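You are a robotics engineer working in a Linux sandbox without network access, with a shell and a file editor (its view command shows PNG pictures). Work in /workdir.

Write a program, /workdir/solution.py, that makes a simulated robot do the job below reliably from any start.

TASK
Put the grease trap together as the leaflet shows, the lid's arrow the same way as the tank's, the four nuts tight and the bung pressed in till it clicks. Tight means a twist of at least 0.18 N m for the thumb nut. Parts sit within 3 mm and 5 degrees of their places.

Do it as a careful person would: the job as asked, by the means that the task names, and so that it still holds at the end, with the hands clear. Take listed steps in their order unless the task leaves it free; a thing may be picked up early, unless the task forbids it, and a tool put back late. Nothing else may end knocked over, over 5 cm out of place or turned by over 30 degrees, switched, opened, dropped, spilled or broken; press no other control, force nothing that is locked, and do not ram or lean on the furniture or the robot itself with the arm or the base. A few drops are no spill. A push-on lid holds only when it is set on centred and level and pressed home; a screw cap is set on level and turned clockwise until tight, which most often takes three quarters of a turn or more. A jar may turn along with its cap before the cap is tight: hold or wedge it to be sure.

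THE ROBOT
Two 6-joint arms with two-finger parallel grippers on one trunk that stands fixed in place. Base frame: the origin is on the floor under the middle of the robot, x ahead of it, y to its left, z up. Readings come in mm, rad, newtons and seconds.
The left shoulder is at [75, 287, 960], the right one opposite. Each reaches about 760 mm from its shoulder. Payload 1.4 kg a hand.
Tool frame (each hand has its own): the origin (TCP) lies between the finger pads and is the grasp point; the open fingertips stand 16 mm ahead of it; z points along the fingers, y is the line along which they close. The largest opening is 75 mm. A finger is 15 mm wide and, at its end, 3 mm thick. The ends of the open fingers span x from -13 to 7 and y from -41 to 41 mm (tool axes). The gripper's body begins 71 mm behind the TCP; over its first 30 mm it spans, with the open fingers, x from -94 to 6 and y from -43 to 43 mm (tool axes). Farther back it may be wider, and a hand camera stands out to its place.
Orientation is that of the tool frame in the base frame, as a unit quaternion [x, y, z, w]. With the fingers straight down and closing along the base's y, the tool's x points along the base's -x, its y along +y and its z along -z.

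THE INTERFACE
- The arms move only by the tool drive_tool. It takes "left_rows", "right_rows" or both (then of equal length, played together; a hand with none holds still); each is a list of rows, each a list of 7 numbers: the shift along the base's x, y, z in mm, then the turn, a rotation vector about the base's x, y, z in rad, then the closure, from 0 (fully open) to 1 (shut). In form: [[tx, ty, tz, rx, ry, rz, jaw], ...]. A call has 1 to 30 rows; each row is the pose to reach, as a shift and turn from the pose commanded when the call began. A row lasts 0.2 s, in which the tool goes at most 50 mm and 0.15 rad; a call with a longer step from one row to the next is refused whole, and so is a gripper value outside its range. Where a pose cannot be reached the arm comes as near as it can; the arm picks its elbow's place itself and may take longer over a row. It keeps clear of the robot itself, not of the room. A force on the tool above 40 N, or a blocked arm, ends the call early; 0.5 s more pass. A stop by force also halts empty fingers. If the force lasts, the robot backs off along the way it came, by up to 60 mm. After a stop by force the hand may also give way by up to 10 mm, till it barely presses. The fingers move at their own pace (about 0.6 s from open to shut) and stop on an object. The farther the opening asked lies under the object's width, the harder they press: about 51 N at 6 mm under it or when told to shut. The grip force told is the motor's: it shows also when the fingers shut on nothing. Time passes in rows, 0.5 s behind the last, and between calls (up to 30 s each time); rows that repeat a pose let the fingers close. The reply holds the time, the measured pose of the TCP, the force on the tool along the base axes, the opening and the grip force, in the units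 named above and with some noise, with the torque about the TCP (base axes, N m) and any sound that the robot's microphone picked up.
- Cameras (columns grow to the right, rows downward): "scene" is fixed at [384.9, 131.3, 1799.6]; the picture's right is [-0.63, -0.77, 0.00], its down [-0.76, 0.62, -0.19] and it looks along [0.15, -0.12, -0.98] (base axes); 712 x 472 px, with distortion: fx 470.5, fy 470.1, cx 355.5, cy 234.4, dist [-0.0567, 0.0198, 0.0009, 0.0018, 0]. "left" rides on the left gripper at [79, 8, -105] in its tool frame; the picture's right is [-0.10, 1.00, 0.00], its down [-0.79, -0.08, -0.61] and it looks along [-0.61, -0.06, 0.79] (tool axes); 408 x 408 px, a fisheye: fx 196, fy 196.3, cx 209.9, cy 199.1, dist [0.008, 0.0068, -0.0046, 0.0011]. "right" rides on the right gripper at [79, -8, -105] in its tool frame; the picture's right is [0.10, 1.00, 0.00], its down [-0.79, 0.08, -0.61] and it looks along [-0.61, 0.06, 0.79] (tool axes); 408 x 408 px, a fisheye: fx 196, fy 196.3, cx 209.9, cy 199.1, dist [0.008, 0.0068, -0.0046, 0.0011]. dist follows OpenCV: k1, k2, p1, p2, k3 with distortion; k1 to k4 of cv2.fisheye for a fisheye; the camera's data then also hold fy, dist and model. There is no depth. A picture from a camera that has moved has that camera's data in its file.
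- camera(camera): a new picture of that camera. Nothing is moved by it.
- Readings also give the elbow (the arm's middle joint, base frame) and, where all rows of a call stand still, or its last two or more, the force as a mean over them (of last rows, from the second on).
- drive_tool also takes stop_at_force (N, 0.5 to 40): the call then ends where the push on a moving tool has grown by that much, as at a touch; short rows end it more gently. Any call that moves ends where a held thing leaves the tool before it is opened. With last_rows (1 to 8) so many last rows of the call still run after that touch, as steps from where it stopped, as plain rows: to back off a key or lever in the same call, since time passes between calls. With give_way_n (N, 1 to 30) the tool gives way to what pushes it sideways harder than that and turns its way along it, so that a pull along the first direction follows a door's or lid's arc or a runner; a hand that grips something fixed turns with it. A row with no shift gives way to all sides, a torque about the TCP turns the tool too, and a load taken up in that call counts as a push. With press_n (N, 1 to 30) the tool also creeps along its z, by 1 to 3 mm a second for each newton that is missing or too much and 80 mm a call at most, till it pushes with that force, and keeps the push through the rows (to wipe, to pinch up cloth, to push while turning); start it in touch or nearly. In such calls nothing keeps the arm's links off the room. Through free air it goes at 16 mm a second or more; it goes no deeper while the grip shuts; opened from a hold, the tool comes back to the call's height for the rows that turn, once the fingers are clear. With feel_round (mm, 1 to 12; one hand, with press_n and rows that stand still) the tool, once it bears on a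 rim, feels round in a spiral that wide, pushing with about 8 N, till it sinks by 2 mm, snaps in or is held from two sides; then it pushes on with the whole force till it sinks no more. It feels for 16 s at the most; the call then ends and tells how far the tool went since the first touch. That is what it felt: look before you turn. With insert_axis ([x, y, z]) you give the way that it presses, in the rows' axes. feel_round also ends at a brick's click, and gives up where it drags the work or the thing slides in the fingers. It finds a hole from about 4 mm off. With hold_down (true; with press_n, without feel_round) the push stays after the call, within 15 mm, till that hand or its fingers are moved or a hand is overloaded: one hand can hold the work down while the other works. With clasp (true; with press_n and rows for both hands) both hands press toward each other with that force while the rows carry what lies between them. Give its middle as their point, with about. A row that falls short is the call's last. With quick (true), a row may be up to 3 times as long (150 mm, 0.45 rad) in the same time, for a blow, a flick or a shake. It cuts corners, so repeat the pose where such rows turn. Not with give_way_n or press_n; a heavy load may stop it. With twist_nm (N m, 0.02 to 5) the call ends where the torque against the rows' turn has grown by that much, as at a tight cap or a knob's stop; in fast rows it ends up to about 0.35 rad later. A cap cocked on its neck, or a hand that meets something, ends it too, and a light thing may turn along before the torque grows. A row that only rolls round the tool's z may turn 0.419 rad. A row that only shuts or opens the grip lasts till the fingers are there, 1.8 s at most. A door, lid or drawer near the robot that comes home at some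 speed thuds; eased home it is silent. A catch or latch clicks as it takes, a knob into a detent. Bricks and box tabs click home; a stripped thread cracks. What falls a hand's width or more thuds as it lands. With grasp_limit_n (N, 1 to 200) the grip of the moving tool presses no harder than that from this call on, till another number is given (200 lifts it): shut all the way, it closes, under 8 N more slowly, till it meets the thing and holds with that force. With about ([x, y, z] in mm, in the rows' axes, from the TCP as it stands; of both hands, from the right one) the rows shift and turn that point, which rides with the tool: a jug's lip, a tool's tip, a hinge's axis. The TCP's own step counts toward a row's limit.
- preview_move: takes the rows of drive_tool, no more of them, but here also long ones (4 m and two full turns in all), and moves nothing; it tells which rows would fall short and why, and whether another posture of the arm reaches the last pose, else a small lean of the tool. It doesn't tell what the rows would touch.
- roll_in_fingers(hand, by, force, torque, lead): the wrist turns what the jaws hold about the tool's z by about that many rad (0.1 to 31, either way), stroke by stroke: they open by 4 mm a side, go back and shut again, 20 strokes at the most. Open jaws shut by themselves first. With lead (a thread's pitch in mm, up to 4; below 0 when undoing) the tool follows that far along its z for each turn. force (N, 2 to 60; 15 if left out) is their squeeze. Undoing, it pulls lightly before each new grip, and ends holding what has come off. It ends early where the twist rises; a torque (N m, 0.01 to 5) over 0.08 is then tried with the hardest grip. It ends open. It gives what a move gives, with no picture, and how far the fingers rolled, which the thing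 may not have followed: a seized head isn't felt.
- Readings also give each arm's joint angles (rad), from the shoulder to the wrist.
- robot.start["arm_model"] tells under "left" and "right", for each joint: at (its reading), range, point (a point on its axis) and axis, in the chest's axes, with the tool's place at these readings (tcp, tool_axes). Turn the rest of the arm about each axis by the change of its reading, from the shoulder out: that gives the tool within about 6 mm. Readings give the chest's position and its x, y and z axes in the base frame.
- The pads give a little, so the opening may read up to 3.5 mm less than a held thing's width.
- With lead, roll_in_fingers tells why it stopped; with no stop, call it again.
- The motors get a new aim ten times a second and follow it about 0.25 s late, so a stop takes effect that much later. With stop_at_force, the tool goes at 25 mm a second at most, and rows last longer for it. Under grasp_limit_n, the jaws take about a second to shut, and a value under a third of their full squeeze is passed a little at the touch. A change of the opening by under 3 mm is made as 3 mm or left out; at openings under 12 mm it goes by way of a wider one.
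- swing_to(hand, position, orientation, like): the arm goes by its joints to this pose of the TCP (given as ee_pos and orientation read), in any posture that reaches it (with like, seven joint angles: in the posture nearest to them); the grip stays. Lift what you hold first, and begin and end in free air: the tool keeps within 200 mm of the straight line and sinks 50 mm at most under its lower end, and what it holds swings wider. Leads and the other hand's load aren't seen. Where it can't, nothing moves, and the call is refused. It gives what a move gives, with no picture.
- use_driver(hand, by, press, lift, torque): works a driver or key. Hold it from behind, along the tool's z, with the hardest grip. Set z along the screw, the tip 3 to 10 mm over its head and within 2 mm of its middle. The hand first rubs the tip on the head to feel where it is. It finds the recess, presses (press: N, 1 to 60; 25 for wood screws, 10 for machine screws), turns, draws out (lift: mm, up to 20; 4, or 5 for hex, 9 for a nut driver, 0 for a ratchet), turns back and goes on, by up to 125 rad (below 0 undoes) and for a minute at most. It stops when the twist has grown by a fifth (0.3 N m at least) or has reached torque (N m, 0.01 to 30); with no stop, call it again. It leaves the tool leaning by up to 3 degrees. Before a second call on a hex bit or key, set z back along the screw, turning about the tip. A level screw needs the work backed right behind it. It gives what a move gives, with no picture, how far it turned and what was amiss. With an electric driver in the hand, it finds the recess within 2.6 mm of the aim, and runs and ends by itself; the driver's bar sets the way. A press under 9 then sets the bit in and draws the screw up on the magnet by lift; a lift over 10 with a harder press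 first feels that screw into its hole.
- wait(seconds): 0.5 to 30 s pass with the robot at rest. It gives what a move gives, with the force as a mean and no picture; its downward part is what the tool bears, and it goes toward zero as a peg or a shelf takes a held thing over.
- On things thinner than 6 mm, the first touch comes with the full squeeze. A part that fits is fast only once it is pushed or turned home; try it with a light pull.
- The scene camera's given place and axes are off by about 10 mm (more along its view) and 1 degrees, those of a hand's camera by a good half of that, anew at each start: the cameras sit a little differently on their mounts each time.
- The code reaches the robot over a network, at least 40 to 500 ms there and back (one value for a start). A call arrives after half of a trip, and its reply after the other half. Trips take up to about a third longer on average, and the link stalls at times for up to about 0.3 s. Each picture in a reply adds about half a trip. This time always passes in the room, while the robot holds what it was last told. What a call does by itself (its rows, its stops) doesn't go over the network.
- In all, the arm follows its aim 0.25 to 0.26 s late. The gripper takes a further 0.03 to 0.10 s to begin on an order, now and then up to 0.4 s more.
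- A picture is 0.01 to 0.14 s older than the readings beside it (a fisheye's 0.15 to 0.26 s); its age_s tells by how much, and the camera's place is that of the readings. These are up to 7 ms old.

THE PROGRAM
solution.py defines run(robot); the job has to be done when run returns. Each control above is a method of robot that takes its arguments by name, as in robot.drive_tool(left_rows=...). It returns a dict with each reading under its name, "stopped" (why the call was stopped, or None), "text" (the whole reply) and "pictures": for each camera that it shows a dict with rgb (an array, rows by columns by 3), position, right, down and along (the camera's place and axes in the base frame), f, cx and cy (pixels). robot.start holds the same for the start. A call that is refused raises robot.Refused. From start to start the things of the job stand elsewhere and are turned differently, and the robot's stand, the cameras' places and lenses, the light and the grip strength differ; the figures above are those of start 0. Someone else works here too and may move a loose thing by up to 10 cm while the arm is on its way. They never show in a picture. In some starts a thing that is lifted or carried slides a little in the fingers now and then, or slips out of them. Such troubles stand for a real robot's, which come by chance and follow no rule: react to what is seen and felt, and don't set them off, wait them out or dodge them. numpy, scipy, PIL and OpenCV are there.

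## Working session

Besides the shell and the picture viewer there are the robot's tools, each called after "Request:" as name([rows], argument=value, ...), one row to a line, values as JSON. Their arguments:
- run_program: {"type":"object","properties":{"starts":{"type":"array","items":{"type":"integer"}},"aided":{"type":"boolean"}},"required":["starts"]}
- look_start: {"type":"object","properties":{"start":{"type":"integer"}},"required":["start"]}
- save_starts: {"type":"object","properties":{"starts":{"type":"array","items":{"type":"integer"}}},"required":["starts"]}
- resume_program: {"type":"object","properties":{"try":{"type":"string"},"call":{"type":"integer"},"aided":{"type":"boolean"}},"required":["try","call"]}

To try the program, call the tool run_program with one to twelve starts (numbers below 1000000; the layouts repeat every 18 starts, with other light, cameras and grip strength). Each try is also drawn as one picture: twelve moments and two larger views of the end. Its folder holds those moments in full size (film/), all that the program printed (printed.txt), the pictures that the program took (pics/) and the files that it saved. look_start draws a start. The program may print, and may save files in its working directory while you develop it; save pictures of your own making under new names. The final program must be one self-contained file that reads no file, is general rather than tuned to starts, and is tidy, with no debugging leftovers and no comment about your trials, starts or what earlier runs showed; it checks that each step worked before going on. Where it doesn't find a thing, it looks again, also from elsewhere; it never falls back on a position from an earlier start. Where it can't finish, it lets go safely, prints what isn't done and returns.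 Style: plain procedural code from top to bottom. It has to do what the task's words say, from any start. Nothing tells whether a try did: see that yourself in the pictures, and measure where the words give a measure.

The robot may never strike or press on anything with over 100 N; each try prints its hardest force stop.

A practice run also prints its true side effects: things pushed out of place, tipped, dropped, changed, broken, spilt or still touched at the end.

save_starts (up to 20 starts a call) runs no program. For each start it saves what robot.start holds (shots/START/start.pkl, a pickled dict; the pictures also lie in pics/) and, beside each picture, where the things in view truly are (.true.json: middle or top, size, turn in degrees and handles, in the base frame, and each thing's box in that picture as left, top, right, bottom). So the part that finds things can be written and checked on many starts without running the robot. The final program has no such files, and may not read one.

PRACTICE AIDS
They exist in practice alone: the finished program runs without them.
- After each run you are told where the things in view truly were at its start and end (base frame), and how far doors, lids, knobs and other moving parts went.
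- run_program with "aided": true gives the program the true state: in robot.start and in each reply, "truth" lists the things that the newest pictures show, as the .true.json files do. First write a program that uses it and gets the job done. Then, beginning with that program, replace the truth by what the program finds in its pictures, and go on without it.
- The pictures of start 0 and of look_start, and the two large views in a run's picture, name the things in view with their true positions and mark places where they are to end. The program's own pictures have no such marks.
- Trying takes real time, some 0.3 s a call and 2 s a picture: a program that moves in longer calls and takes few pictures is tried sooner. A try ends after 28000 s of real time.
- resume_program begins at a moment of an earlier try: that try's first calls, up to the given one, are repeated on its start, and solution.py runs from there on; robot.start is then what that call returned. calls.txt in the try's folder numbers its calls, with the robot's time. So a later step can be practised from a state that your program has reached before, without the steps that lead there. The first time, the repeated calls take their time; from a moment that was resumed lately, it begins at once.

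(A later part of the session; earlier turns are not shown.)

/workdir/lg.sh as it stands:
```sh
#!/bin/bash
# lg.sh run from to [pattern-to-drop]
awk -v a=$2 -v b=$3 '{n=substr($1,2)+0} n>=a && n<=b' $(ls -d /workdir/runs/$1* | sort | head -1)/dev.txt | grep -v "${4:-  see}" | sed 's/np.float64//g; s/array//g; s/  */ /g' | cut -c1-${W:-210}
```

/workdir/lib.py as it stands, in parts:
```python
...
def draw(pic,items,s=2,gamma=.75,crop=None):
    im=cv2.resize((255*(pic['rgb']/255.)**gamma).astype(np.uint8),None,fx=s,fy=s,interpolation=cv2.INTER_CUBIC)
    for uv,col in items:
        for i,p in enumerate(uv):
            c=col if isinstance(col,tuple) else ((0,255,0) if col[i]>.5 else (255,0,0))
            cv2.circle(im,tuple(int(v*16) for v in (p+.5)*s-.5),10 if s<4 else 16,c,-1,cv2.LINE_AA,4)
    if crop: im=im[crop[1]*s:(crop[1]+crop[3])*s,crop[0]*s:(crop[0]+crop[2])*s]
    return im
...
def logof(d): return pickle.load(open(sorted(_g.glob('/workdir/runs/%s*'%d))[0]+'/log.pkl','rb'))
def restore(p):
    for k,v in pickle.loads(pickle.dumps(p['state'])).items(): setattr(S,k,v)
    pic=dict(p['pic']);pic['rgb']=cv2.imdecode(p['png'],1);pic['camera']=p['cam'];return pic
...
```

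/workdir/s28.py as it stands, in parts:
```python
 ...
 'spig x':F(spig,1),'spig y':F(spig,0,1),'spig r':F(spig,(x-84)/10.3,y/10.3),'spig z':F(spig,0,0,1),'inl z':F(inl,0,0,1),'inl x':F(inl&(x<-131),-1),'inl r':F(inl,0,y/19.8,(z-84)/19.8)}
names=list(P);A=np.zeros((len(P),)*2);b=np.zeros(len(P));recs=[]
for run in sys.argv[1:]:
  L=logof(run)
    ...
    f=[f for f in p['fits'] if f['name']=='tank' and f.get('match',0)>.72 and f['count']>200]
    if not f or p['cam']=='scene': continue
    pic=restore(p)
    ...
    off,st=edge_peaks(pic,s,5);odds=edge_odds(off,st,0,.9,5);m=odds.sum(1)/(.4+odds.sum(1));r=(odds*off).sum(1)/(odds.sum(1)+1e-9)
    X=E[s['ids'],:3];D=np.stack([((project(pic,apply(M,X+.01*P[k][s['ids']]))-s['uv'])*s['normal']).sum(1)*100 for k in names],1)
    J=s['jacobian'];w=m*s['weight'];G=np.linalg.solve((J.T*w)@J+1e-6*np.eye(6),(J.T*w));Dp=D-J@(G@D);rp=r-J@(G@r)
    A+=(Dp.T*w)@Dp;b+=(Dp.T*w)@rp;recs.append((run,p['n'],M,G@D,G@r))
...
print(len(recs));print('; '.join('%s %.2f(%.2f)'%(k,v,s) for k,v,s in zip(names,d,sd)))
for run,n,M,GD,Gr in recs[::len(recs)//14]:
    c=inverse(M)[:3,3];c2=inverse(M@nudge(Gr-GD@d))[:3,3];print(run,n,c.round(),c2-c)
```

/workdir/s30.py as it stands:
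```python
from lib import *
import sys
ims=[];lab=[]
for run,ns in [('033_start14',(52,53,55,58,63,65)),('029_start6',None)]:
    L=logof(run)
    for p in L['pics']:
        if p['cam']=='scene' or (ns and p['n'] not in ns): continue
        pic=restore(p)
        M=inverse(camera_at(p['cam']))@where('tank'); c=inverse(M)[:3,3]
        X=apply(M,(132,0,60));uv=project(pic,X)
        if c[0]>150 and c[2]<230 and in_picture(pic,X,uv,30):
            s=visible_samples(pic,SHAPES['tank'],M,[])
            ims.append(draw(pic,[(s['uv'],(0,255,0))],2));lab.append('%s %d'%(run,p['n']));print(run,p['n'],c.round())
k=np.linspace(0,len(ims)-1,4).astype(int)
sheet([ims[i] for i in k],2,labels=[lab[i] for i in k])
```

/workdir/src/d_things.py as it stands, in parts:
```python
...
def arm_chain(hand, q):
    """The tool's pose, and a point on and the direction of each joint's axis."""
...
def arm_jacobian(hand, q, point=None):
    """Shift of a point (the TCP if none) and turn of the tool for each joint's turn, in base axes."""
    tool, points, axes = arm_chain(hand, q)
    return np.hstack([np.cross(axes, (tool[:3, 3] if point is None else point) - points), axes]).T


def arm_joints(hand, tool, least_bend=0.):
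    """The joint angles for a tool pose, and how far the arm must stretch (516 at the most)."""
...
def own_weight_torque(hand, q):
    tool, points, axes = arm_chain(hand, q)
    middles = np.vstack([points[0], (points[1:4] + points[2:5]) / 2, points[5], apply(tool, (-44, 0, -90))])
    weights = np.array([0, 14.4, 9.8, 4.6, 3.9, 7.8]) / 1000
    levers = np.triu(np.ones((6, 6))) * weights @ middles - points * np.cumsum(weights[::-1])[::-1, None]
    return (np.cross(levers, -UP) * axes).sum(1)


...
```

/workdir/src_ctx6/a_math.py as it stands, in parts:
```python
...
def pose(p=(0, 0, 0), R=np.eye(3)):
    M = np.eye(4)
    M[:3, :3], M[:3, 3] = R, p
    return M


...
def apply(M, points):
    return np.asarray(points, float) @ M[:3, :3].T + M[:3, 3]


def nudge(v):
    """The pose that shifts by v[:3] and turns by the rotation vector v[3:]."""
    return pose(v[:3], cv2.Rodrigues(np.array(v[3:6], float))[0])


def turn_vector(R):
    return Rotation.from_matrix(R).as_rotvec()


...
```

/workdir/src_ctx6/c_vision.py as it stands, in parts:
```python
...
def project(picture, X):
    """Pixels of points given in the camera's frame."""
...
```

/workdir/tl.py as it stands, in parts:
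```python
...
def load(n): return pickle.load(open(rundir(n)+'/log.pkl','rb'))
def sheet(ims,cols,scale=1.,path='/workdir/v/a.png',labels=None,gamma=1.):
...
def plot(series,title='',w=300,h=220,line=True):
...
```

```bash
cd /workdir && python3 - <<'E'
s=open('s28.py').read()
s=s.replace("names=list(P);A=np.zeros((len(P),)*2);b=np.zeros(len(P))","INT=['f','fy','cx','cy','k1','k2'];names=list(P)+INT;A=np.zeros((len(names),)*2);b=np.zeros(len(names))")
s=s.replace("for k in names],1)\n","""for k in P],1)
    def alt(k):
        q=dict(pic)
        if k=='f': q['f']=pic['f']+.01;q['fy']=pic['fy']+.01
        elif k[0]=='k': q['dist']=np.array(pic['dist'])+np.eye(4)[int(k[1])-1]*1e-4
        else: q[k]=pic[k]+.01
        return ((project(q,apply(M,X))-s['uv'])*s['normal']).sum(1)*100
    D=np.c_[D,np.stack([alt(k) for k in INT],1)]
""")
s=s.replace("if not f or p['cam']=='scene'","if not f or p['cam']!=CAM").replace("for run in sys.argv[1:]:","CAM=sys.argv[2]\nfor run in sys.argv[1:2]:").replace("len(recs)//14","len(recs)//8")
open('s30.py','w').write(s)
E
python3 s30.py 035_start1 left; python3 s30.py 035_start6 right
```

```text
76
fl x 0.04(0.05); fl y near 0.10(0.05); fl y far -0.00(0.08); fl z -0.09(0.02); op x -0.08(0.05); op y near -0.05(0.05); op y far -0.56(0.07); lab x 0.03(0.07); lab dx 0.10(0.08); lab y 0.57(0.09); lab lo 0.71(0.10); lab hi 0.37(0.06); body x -0.16(0.06); body y -0.52(0.08); body z -0.96(0.14); stud x -0.02(0.03); stud y 0.03(0.03); stud top 0.14(0.06); stud r -0.10(0.02); spig x -0.10(0.20); spig y -0.04(0.23); spig r -0.06(0.15); spig z 0.09(0.28); inl z -0.18(0.15); inl x -0.36(0.07); inl r 0.09(0.06); f 0.17(0.16); fy 0.01(0.12); cx -0.34(0.27); cy -0.49(0.23); k1 0.04(0.16); k2 -0.08(0.11)
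035_start1 2 [-124. -201.  358.] [-0.35 -0.12 -0.42]
035_start1 43 [-128. -122.  272.] [-0.28 -0.17 -0.54]
035_start1 68 [  -3. -133.  138.] [ 0.29 -0.06 -0.15]
035_start1 104 [  41. -159.  211.] [ 0.16 -0.04 -0.15]
035_start1 146 [ -86. -108.  214.] [ 0.21 -0.02  0.43]
035_start1 182 [-159.   15.  333.] [0.07 0.68 0.14]
035_start1 225 [-49.  14. 245.] [-0.55 -1.01 -0.24]
035_start1 255 [-45.  14. 147.] [-0.31 -0.66 -0.17]
035_start1 282 [-49.  13. 160.] [-0.23 -0.6  -0.21]
50
fl x 0.04(0.06); fl y near 0.00(0.06); fl y far 0.16(0.16); fl z 0.06(0.03); op x -0.11(0.06); op y near -0.02(0.06); op y far -0.23(0.14); lab x -0.12(0.07); lab dx 0.08(0.07); lab y 0.73(0.08); lab lo 1.07(0.11); lab hi 0.83(0.07); body x -0.48(0.06); body y -0.53(0.08); body z -0.97(0.15); stud x 0.01(0.03); stud y 0.02(0.03); stud top -0.01(0.07); stud r -0.14(0.02); spig x -0.16(0.13); spig y 0.13(0.21); spig r -0.10(0.10); spig z 0.31(0.25); inl z -0.04(0.28); inl x -0.22(0.20); inl r -0.05(0.28); f 0.23(0.17); fy 0.34(0.13); cx -0.49(0.25); cy -0.32(0.20); k1 -0.15(0.16); k2 0.05(0.11)
035_start6 53 [  77. -251.  351.] [-0.22 -0.46 -0.01]
035_start6 89 [ -28. -149.  219.] [ 0.64 -0.17  0.01]
035_start6 114 [ 159. -156.  161.] [ 0.45 -0.35  0.18]
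035_start6 135 [  15. -145.  236.] [ 0.42 -0.13 -0.2 ]
035_start6 164 [  62. -141.  243.] [ 0.13 -0.17 -0.2 ]
035_start6 184 [  96. -148.  268.] [ 0.22 -0.32 -0.29]
035_start6 208 [ -66. -142.  237.] [0.04 0.02 0.17]
035_start6 232 [ -66. -141.  162.] [ 0.33 -0.21  0.16]
035_start6 262 [ -15. -105.  124.] [ 1.8  -0.16  0.17]
```

```bash
cd /workdir && ./lg.sh 035_start1 180 199 "  see" | grep load | cut -c1-150; ./lg.sh 035_start1 223 230 "  see" | grep load | cut -c1-150; cat > show2.py <<'E'
"""show2.py run name n1 n2 ... crop= s= : raw below, last fit of the thing above"""
from lib import *
import sys
L=logof(sys.argv[1]);name=sys.argv[2];ns=[int(a) for a in sys.argv[3:] if '=' not in a];o=dict(a.split('=') for a in sys.argv[3:] if '=' in a)
crop=eval(o['crop']) if 'crop' in o else None;s=int(o.get('s',1 if crop is None else 3));ims=[];raw=[];lab=[]
for p in L['pics']:
    if p['n'] in ns:
        pic=restore(p);F=[f for f in p['fits'] if 'uv' in f and f['name']==name][-1:]
        ims.append(draw(pic,[(f['uv'],f['matches']) for f in F],s,crop=crop));raw.append(draw(pic,[],s,crop=crop));lab.append(p['n'])
sheet(ims+raw,len(ims),labels=lab+lab)
E
python3 show2.py 035_start1 strainer 180 183 188 crop=70,10,280,240 s=2
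```

```text
[180] load strainer (214 0.75 33.9 [ 0. -0.1 0. -0.2 0.1 -0. ]) (213 0.76 34.7 [ 0.1 -0.7 -0.1 -0.5 0. 0.1])
[183] load strainer (269 0.71 20.8 [ 1.2 -1.4 -1. -0.6 -0.5 0.4]) (258 0.74 33.4 [-0.3 -3.4 -6.3 -0.3 -0.2 0.2])
[185] load strainer (256 0.72 33.3 [-0.2 -0. -0.1 0. -0.2 0.1]) (256 0.73 34.0 [-0.3 0.4 -0.1 0.3 -0.2 0.2])
[188] load strainer (256 0.71 31.1 [-0.2 0.3 -0. 0.2 -0.1 0.2]) (258 0.71 33.4 [-0.2 7.4 0.1 4.7 -0. 0.1])
[193] load strainer (256 0.60 17.8 [-0.3 0.3 0. 0.1 -0. -0.1]) (257 0.72 33.0 [-0.3 -7.8 0.3 -4.8 -0. 0. ])
[197] load strainer (256 0.71 32.2 [-0.2 0.4 0.1 0.2 -0.1 0. ]) (257 0.73 34.3 [-0.1 1.3 0.4 0.7 -0.1 0.1])
[199] load strainer (215 0.72 31.7 [-0. 0.6 0.1 0.3 -0. -0. ]) (211 0.75 36.5 [ 0.1 2.6 0.6 1.5 -0.1 0. ])
[223] load pipe (84 0.80 22.1 [-0.2 0.1 -0. -0. 0.2 0. ]) (83 0.81 21.7 [ 0.3 0.2 -0.6 -0.1 1.2 -0. ])
[226] load pipe (84 0.86 29.2 [-0. -0.1 -0.1 -0. 0.1 -0. ]) (83 0.86 29.4 [-0.1 -0.1 -0.1 -0. 0.2 0. ])
[228] load pipe (63 0.78 16.0 [-0.5 -0.1 0.1 0. 0.1 0. ]) (65 0.83 18.2 [-3.7 0. 0.6 0.1 0.7 0. ])
[230] load pipe (47 0.85 13.2 [ 1.4 0.3 -0.3 -0. -0.1 -0. ]) (46 0.85 13.8 [ 3. 0.2 -0.6 -0. -0.3 -0. ])
```

View /workdir/v/a.png

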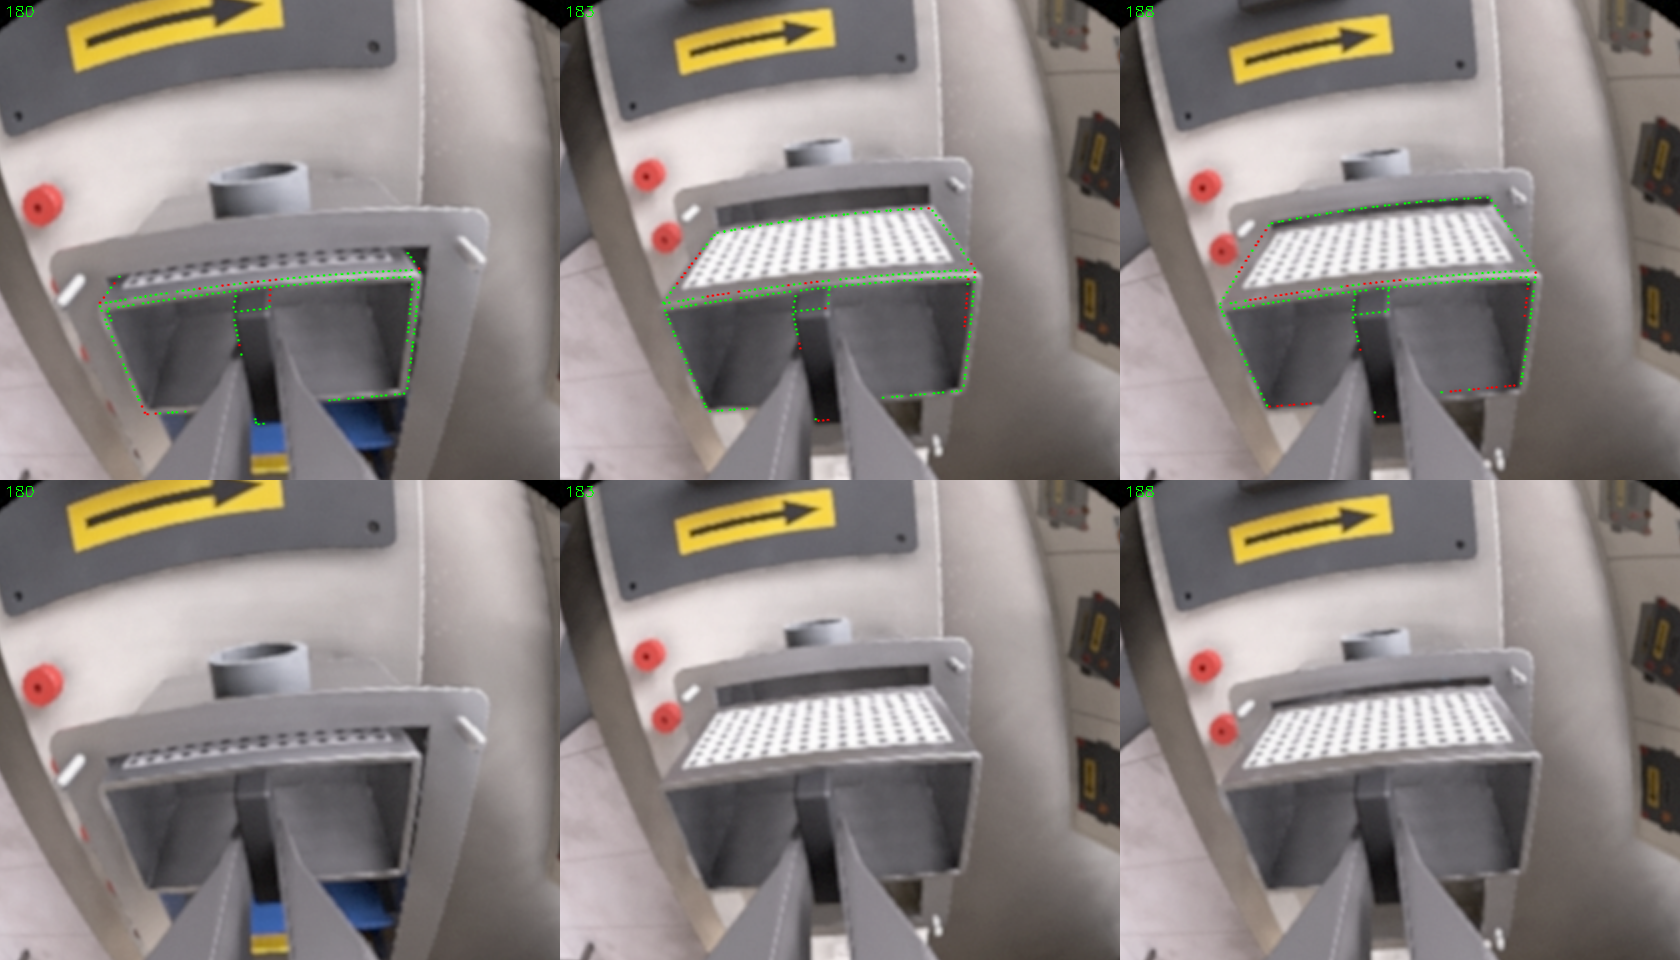

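```bash
cd /workdir && cat > s31.py <<'E'
from lib import *
import sys
np.set_printoptions(precision=0,suppress=True,linewidth=200)
def seq(run,hand):
    L=logof(run);out=[];aim=None
    st={p['n']:p['state'] for p in L['pics']}
    C=L['calls'];aims={}
    aim=pose(*(lambda r:(r[hand+'_ee_pos'],Rotation.from_quat(r[hand+'_orientation']).as_matrix()))(pickle.load(open('shots/%s/start.pkl'%run.split('start')[1],'rb'))))
    ev=sorted([(c['n'],c) for c in C]+[(n,None) for n in st],key=lambda e:e[0]);q=None
    for n,c in ev:
        if c is None: aim=st[n]['aim'][hand];continue
        r=c['out'];qr=np.array(r[hand+'_joint angles'])[[0,1,3,4,5,6]]
        read=pose(r[hand+'_ee_pos'],Rotation.from_quat(r[hand+'_orientation']).as_matrix());tool=arm_chain(hand,qr)[0];trust=np.array([8,8,8,1200,1200,1200.])
        gap=np.r_[read[:3,3]-tool[:3,3],turn_vector(read[:3,:3]@tool[:3,:3].T)]*trust;J=arm_jacobian(hand,qr)*trust[:,None];qr=qr+np.linalg.solve(J.T@J+1e6*np.eye(6),J.T@gap)
        rows=c['k'].get(hand+'_rows');old=arm_joints(hand,aim)[0]
        if rows: w=rows[-1];aim=pose(aim[:3,3]+w[:3],nudge(np.r_[0,0,0,w[3:6]])[:3,:3]@aim[:3,:3])
        cmd=arm_joints(hand,aim)[0]
        if q is not None and rows: out.append((n,len(rows),(old-q)*1e3,(cmd-q)*1e3,(qr-q)*1e3,(cmd-qr)*1e3,own_weight_torque(hand,q)))
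        q=qr
    return out
if __name__=='__main__':
    for n,k,lag0,c,d,lag,g in seq('035_start6','right'):
        if 214<=n<=232: print(n,k,'asked',c,'moved',d,'lag',lag)
    ims=[]
    for run,hand in [('035_start6','right'),('035_start6','left'),('035_start1','left')]:
        R=[r for r in seq(run,hand) if r[1]==1];c,d=np.array([r[3] for r in R]),np.array([r[4] for r in R])
        ims+=[plot([(np.clip(c[:,j],-45,45),np.clip(d[:,j],-25,25))],'%s %s j%d'%(run,hand,j+1),w=270,line=False) for j in range(6)]
    sheet(ims,6)
E
python3 s31.py
```

```text
214 3 asked [  -1.   24.   62. -100.    3.   -4.] moved [  2.  15.  65. -82.   1.   1.] lag [ -2.   9.  -3. -18.   2.  -5.]
216 1 asked [ -6.   5. -18. -25.  12.  -8.] moved [-3.  1.  1. -1.  5. -0.] lag [ -3.   3. -19. -24.   7.  -8.]
217 1 asked [ 11. -23. -22. -28.  -7.  -7.] moved [  7.  -2.  -3. -11.  -2.  -3.] lag [  3. -21. -19. -16.  -5.  -3.]
218 1 asked [  2. -24. -20.   2.  -6.   9.] moved [-0. -1.  0. 12. -5.  3.] lag [  2. -23. -20. -10.  -1.   6.]
219 1 asked [  1. -24. -23. -23.  13.   4.] moved [-0.  0. -6.  0.  7. -0.] lag [  1. -24. -16. -23.   6.   4.]
221 1 asked [ -9. -21. -14.  -4.  -6.   3.] moved [-5. -0. -4. 13. -9.  0.] lag [ -4. -20. -10. -17.   3.   2.]
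222 1 asked [ -4.   9.  -8. -27.  15.  -8.] moved [-1.  2.  1. -4.  8. -4.] lag [ -3.   6.  -9. -23.   7.  -4.]
223 1 asked [ 10.   8.  -7. -26.   6.   9.] moved [ 5.  9. -0. -0. -2.  3.] lag [  4.  -0.  -7. -26.   7.   6.]
224 1 asked [  4. -25. -17. -27.  11.   5.] moved [ -4.  -2. -13.   3.  -0.   0.] lag [  8. -23.  -5. -31.  11.   5.]
228 1 asked [  4. -24.   9.   0.  12.   5.] moved [ 2.  1. 10.  7.  5.  1.] lag [  2. -25.  -1.  -7.   7.   3.]
229 1 asked [-10. -29. -17. -25.  -7.   3.] moved [-7. -2. -7. -3. -7.  1.] lag [ -3. -27. -10. -22.   0.   1.]
230 1 asked [ -2. -28.   8.  -5.  12.  -8.] moved [ 1. -1. -1. 13. 10. -3.] lag [ -3. -27.   9. -18.   2.  -5.]
231 1 asked [ -3. -23.  10. -29. -10.   9.] moved [-1.  2.  4. -6. -8.  5.] lag [ -2. -25.   6. -23.  -2.   3.]
```

View /workdir/v/a.png

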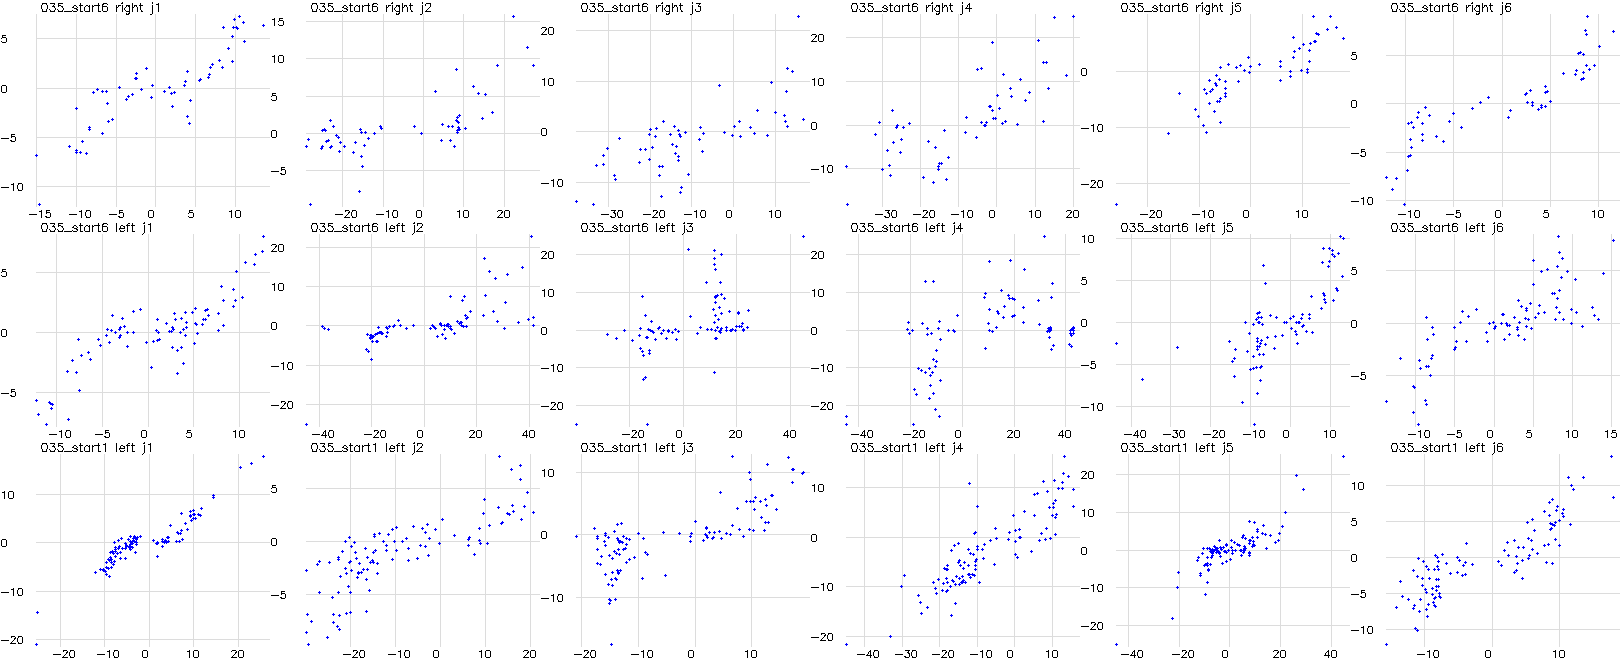

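```bash
cd /workdir && ./lg.sh 035_start1 428 449 "  load\|see left left" | cut -c1-130 | tail -32; python3 show2.py 035_start1 "nut 3" 443 445 449 crop=130,100,160,160 s=3
```

```text
[431] see left tank True 14 0.80 [-0.3 0. -0.1 -0. 0. 0.1]
[431] see left lid True 204 0.85 [ 0.5 0.2 0.1 0. 0.1 -0. ]
[431] SLID
[431] truth nut 3 [106.3 69.7 153. ] yaw 30.00 tilt 0 | belief [105.4 68.9 154.2] yaw 0.1 tilt 0.2
[433] see left tank True 14 0.84 [ 0.5 0.8 0.4 0.1 -0.1 0. ]
[433] see left lid True 218 0.84 [ 0. -0. -0. 0. 0. -0.]
[433] truth nut 3 [108.3 73.3 134. ] yaw 30.00 tilt 0 | belief [107.6 71.9 135. ] yaw -0.1 tilt 0.2
[438] see left tank True 15 0.78 [ 0.4 0.3 0.2 0. -0. -0. ]
[438] see left lid True 206 0.85 [ 0.1 -0.4 0. -0.1 0. 0. ]
[438] truth nut 3 [108.3 76.1 134. ] yaw 30.00 tilt 0 | belief [107.8 74.5 135. ] yaw 0.1 tilt 0.2
[440] see left tank None [0. 0. 0. 0. 0. 0.]
[440] see left lid True 223 0.84 [ 0. -0.2 -0. -0. 0. 0. ]
[440] truth nut 3 [107.6 74. 125. ] yaw 30.00 tilt 0 | belief [107.2 73. 125.9] yaw 0.1 tilt 0.5
[440] on stud 1.37 -6.07 F [ 1.4 -0.4 -0.6] T [-3. -8. -1.] open 26.20 grip 51.90 lag [ 0.2 -6.4 11.6 25.8 -1.9 -3.3]
[443] see left tank None [0. 0. 0. 0. 0. 0.]
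[443] see left lid True 201 0.86 [ 0.5 -0. 0.1 -0. 0. -0. ]
[443] see left nut 3 True 57 0.88 [-0.9 -0.2 0.4 0.3 -0.6 -0.1]
[443] truth nut 3 [107.6 74. 125. ] yaw 30.00 tilt 0 | belief [106.3 72.7 126.3] yaw -0.0 tilt 0.5
[443] left True [ 2.1 -5.7 0.5]
[443] == nut placed 1 t=734 real=470
[443] stroke 40.00 70.00 -70.00
[445] crept 1.77
[447] see left tank True 110 0.72 [-1.3 -0.9 -0.4 -0.1 0.3 -0. ]
[447] see left lid True 308 0.84 [-0.3 1.9 0.9 0.2 -0. 0.1]
[447] see left nut 3 True 54 0.58 [ 1.6 1.1 -0.4 0.1 0.1 -0. ]
[449] see left tank True 114 0.81 [-1. -0.3 0. -0.1 0. 0.2]
[449] see left lid True 304 0.81 [-0.1 -0. -0.1 0. -0.1 0.1]
[449] see left nut 3 False 55 0.53 [0. 0. 0. 0. 0. 0.]
[449] TROUBLE far right nut the nut is not on its stud
[449] == trouble far right nut t=744 real=474
[449] EXC Traceback (most recent call last):
[449] end real=474
```

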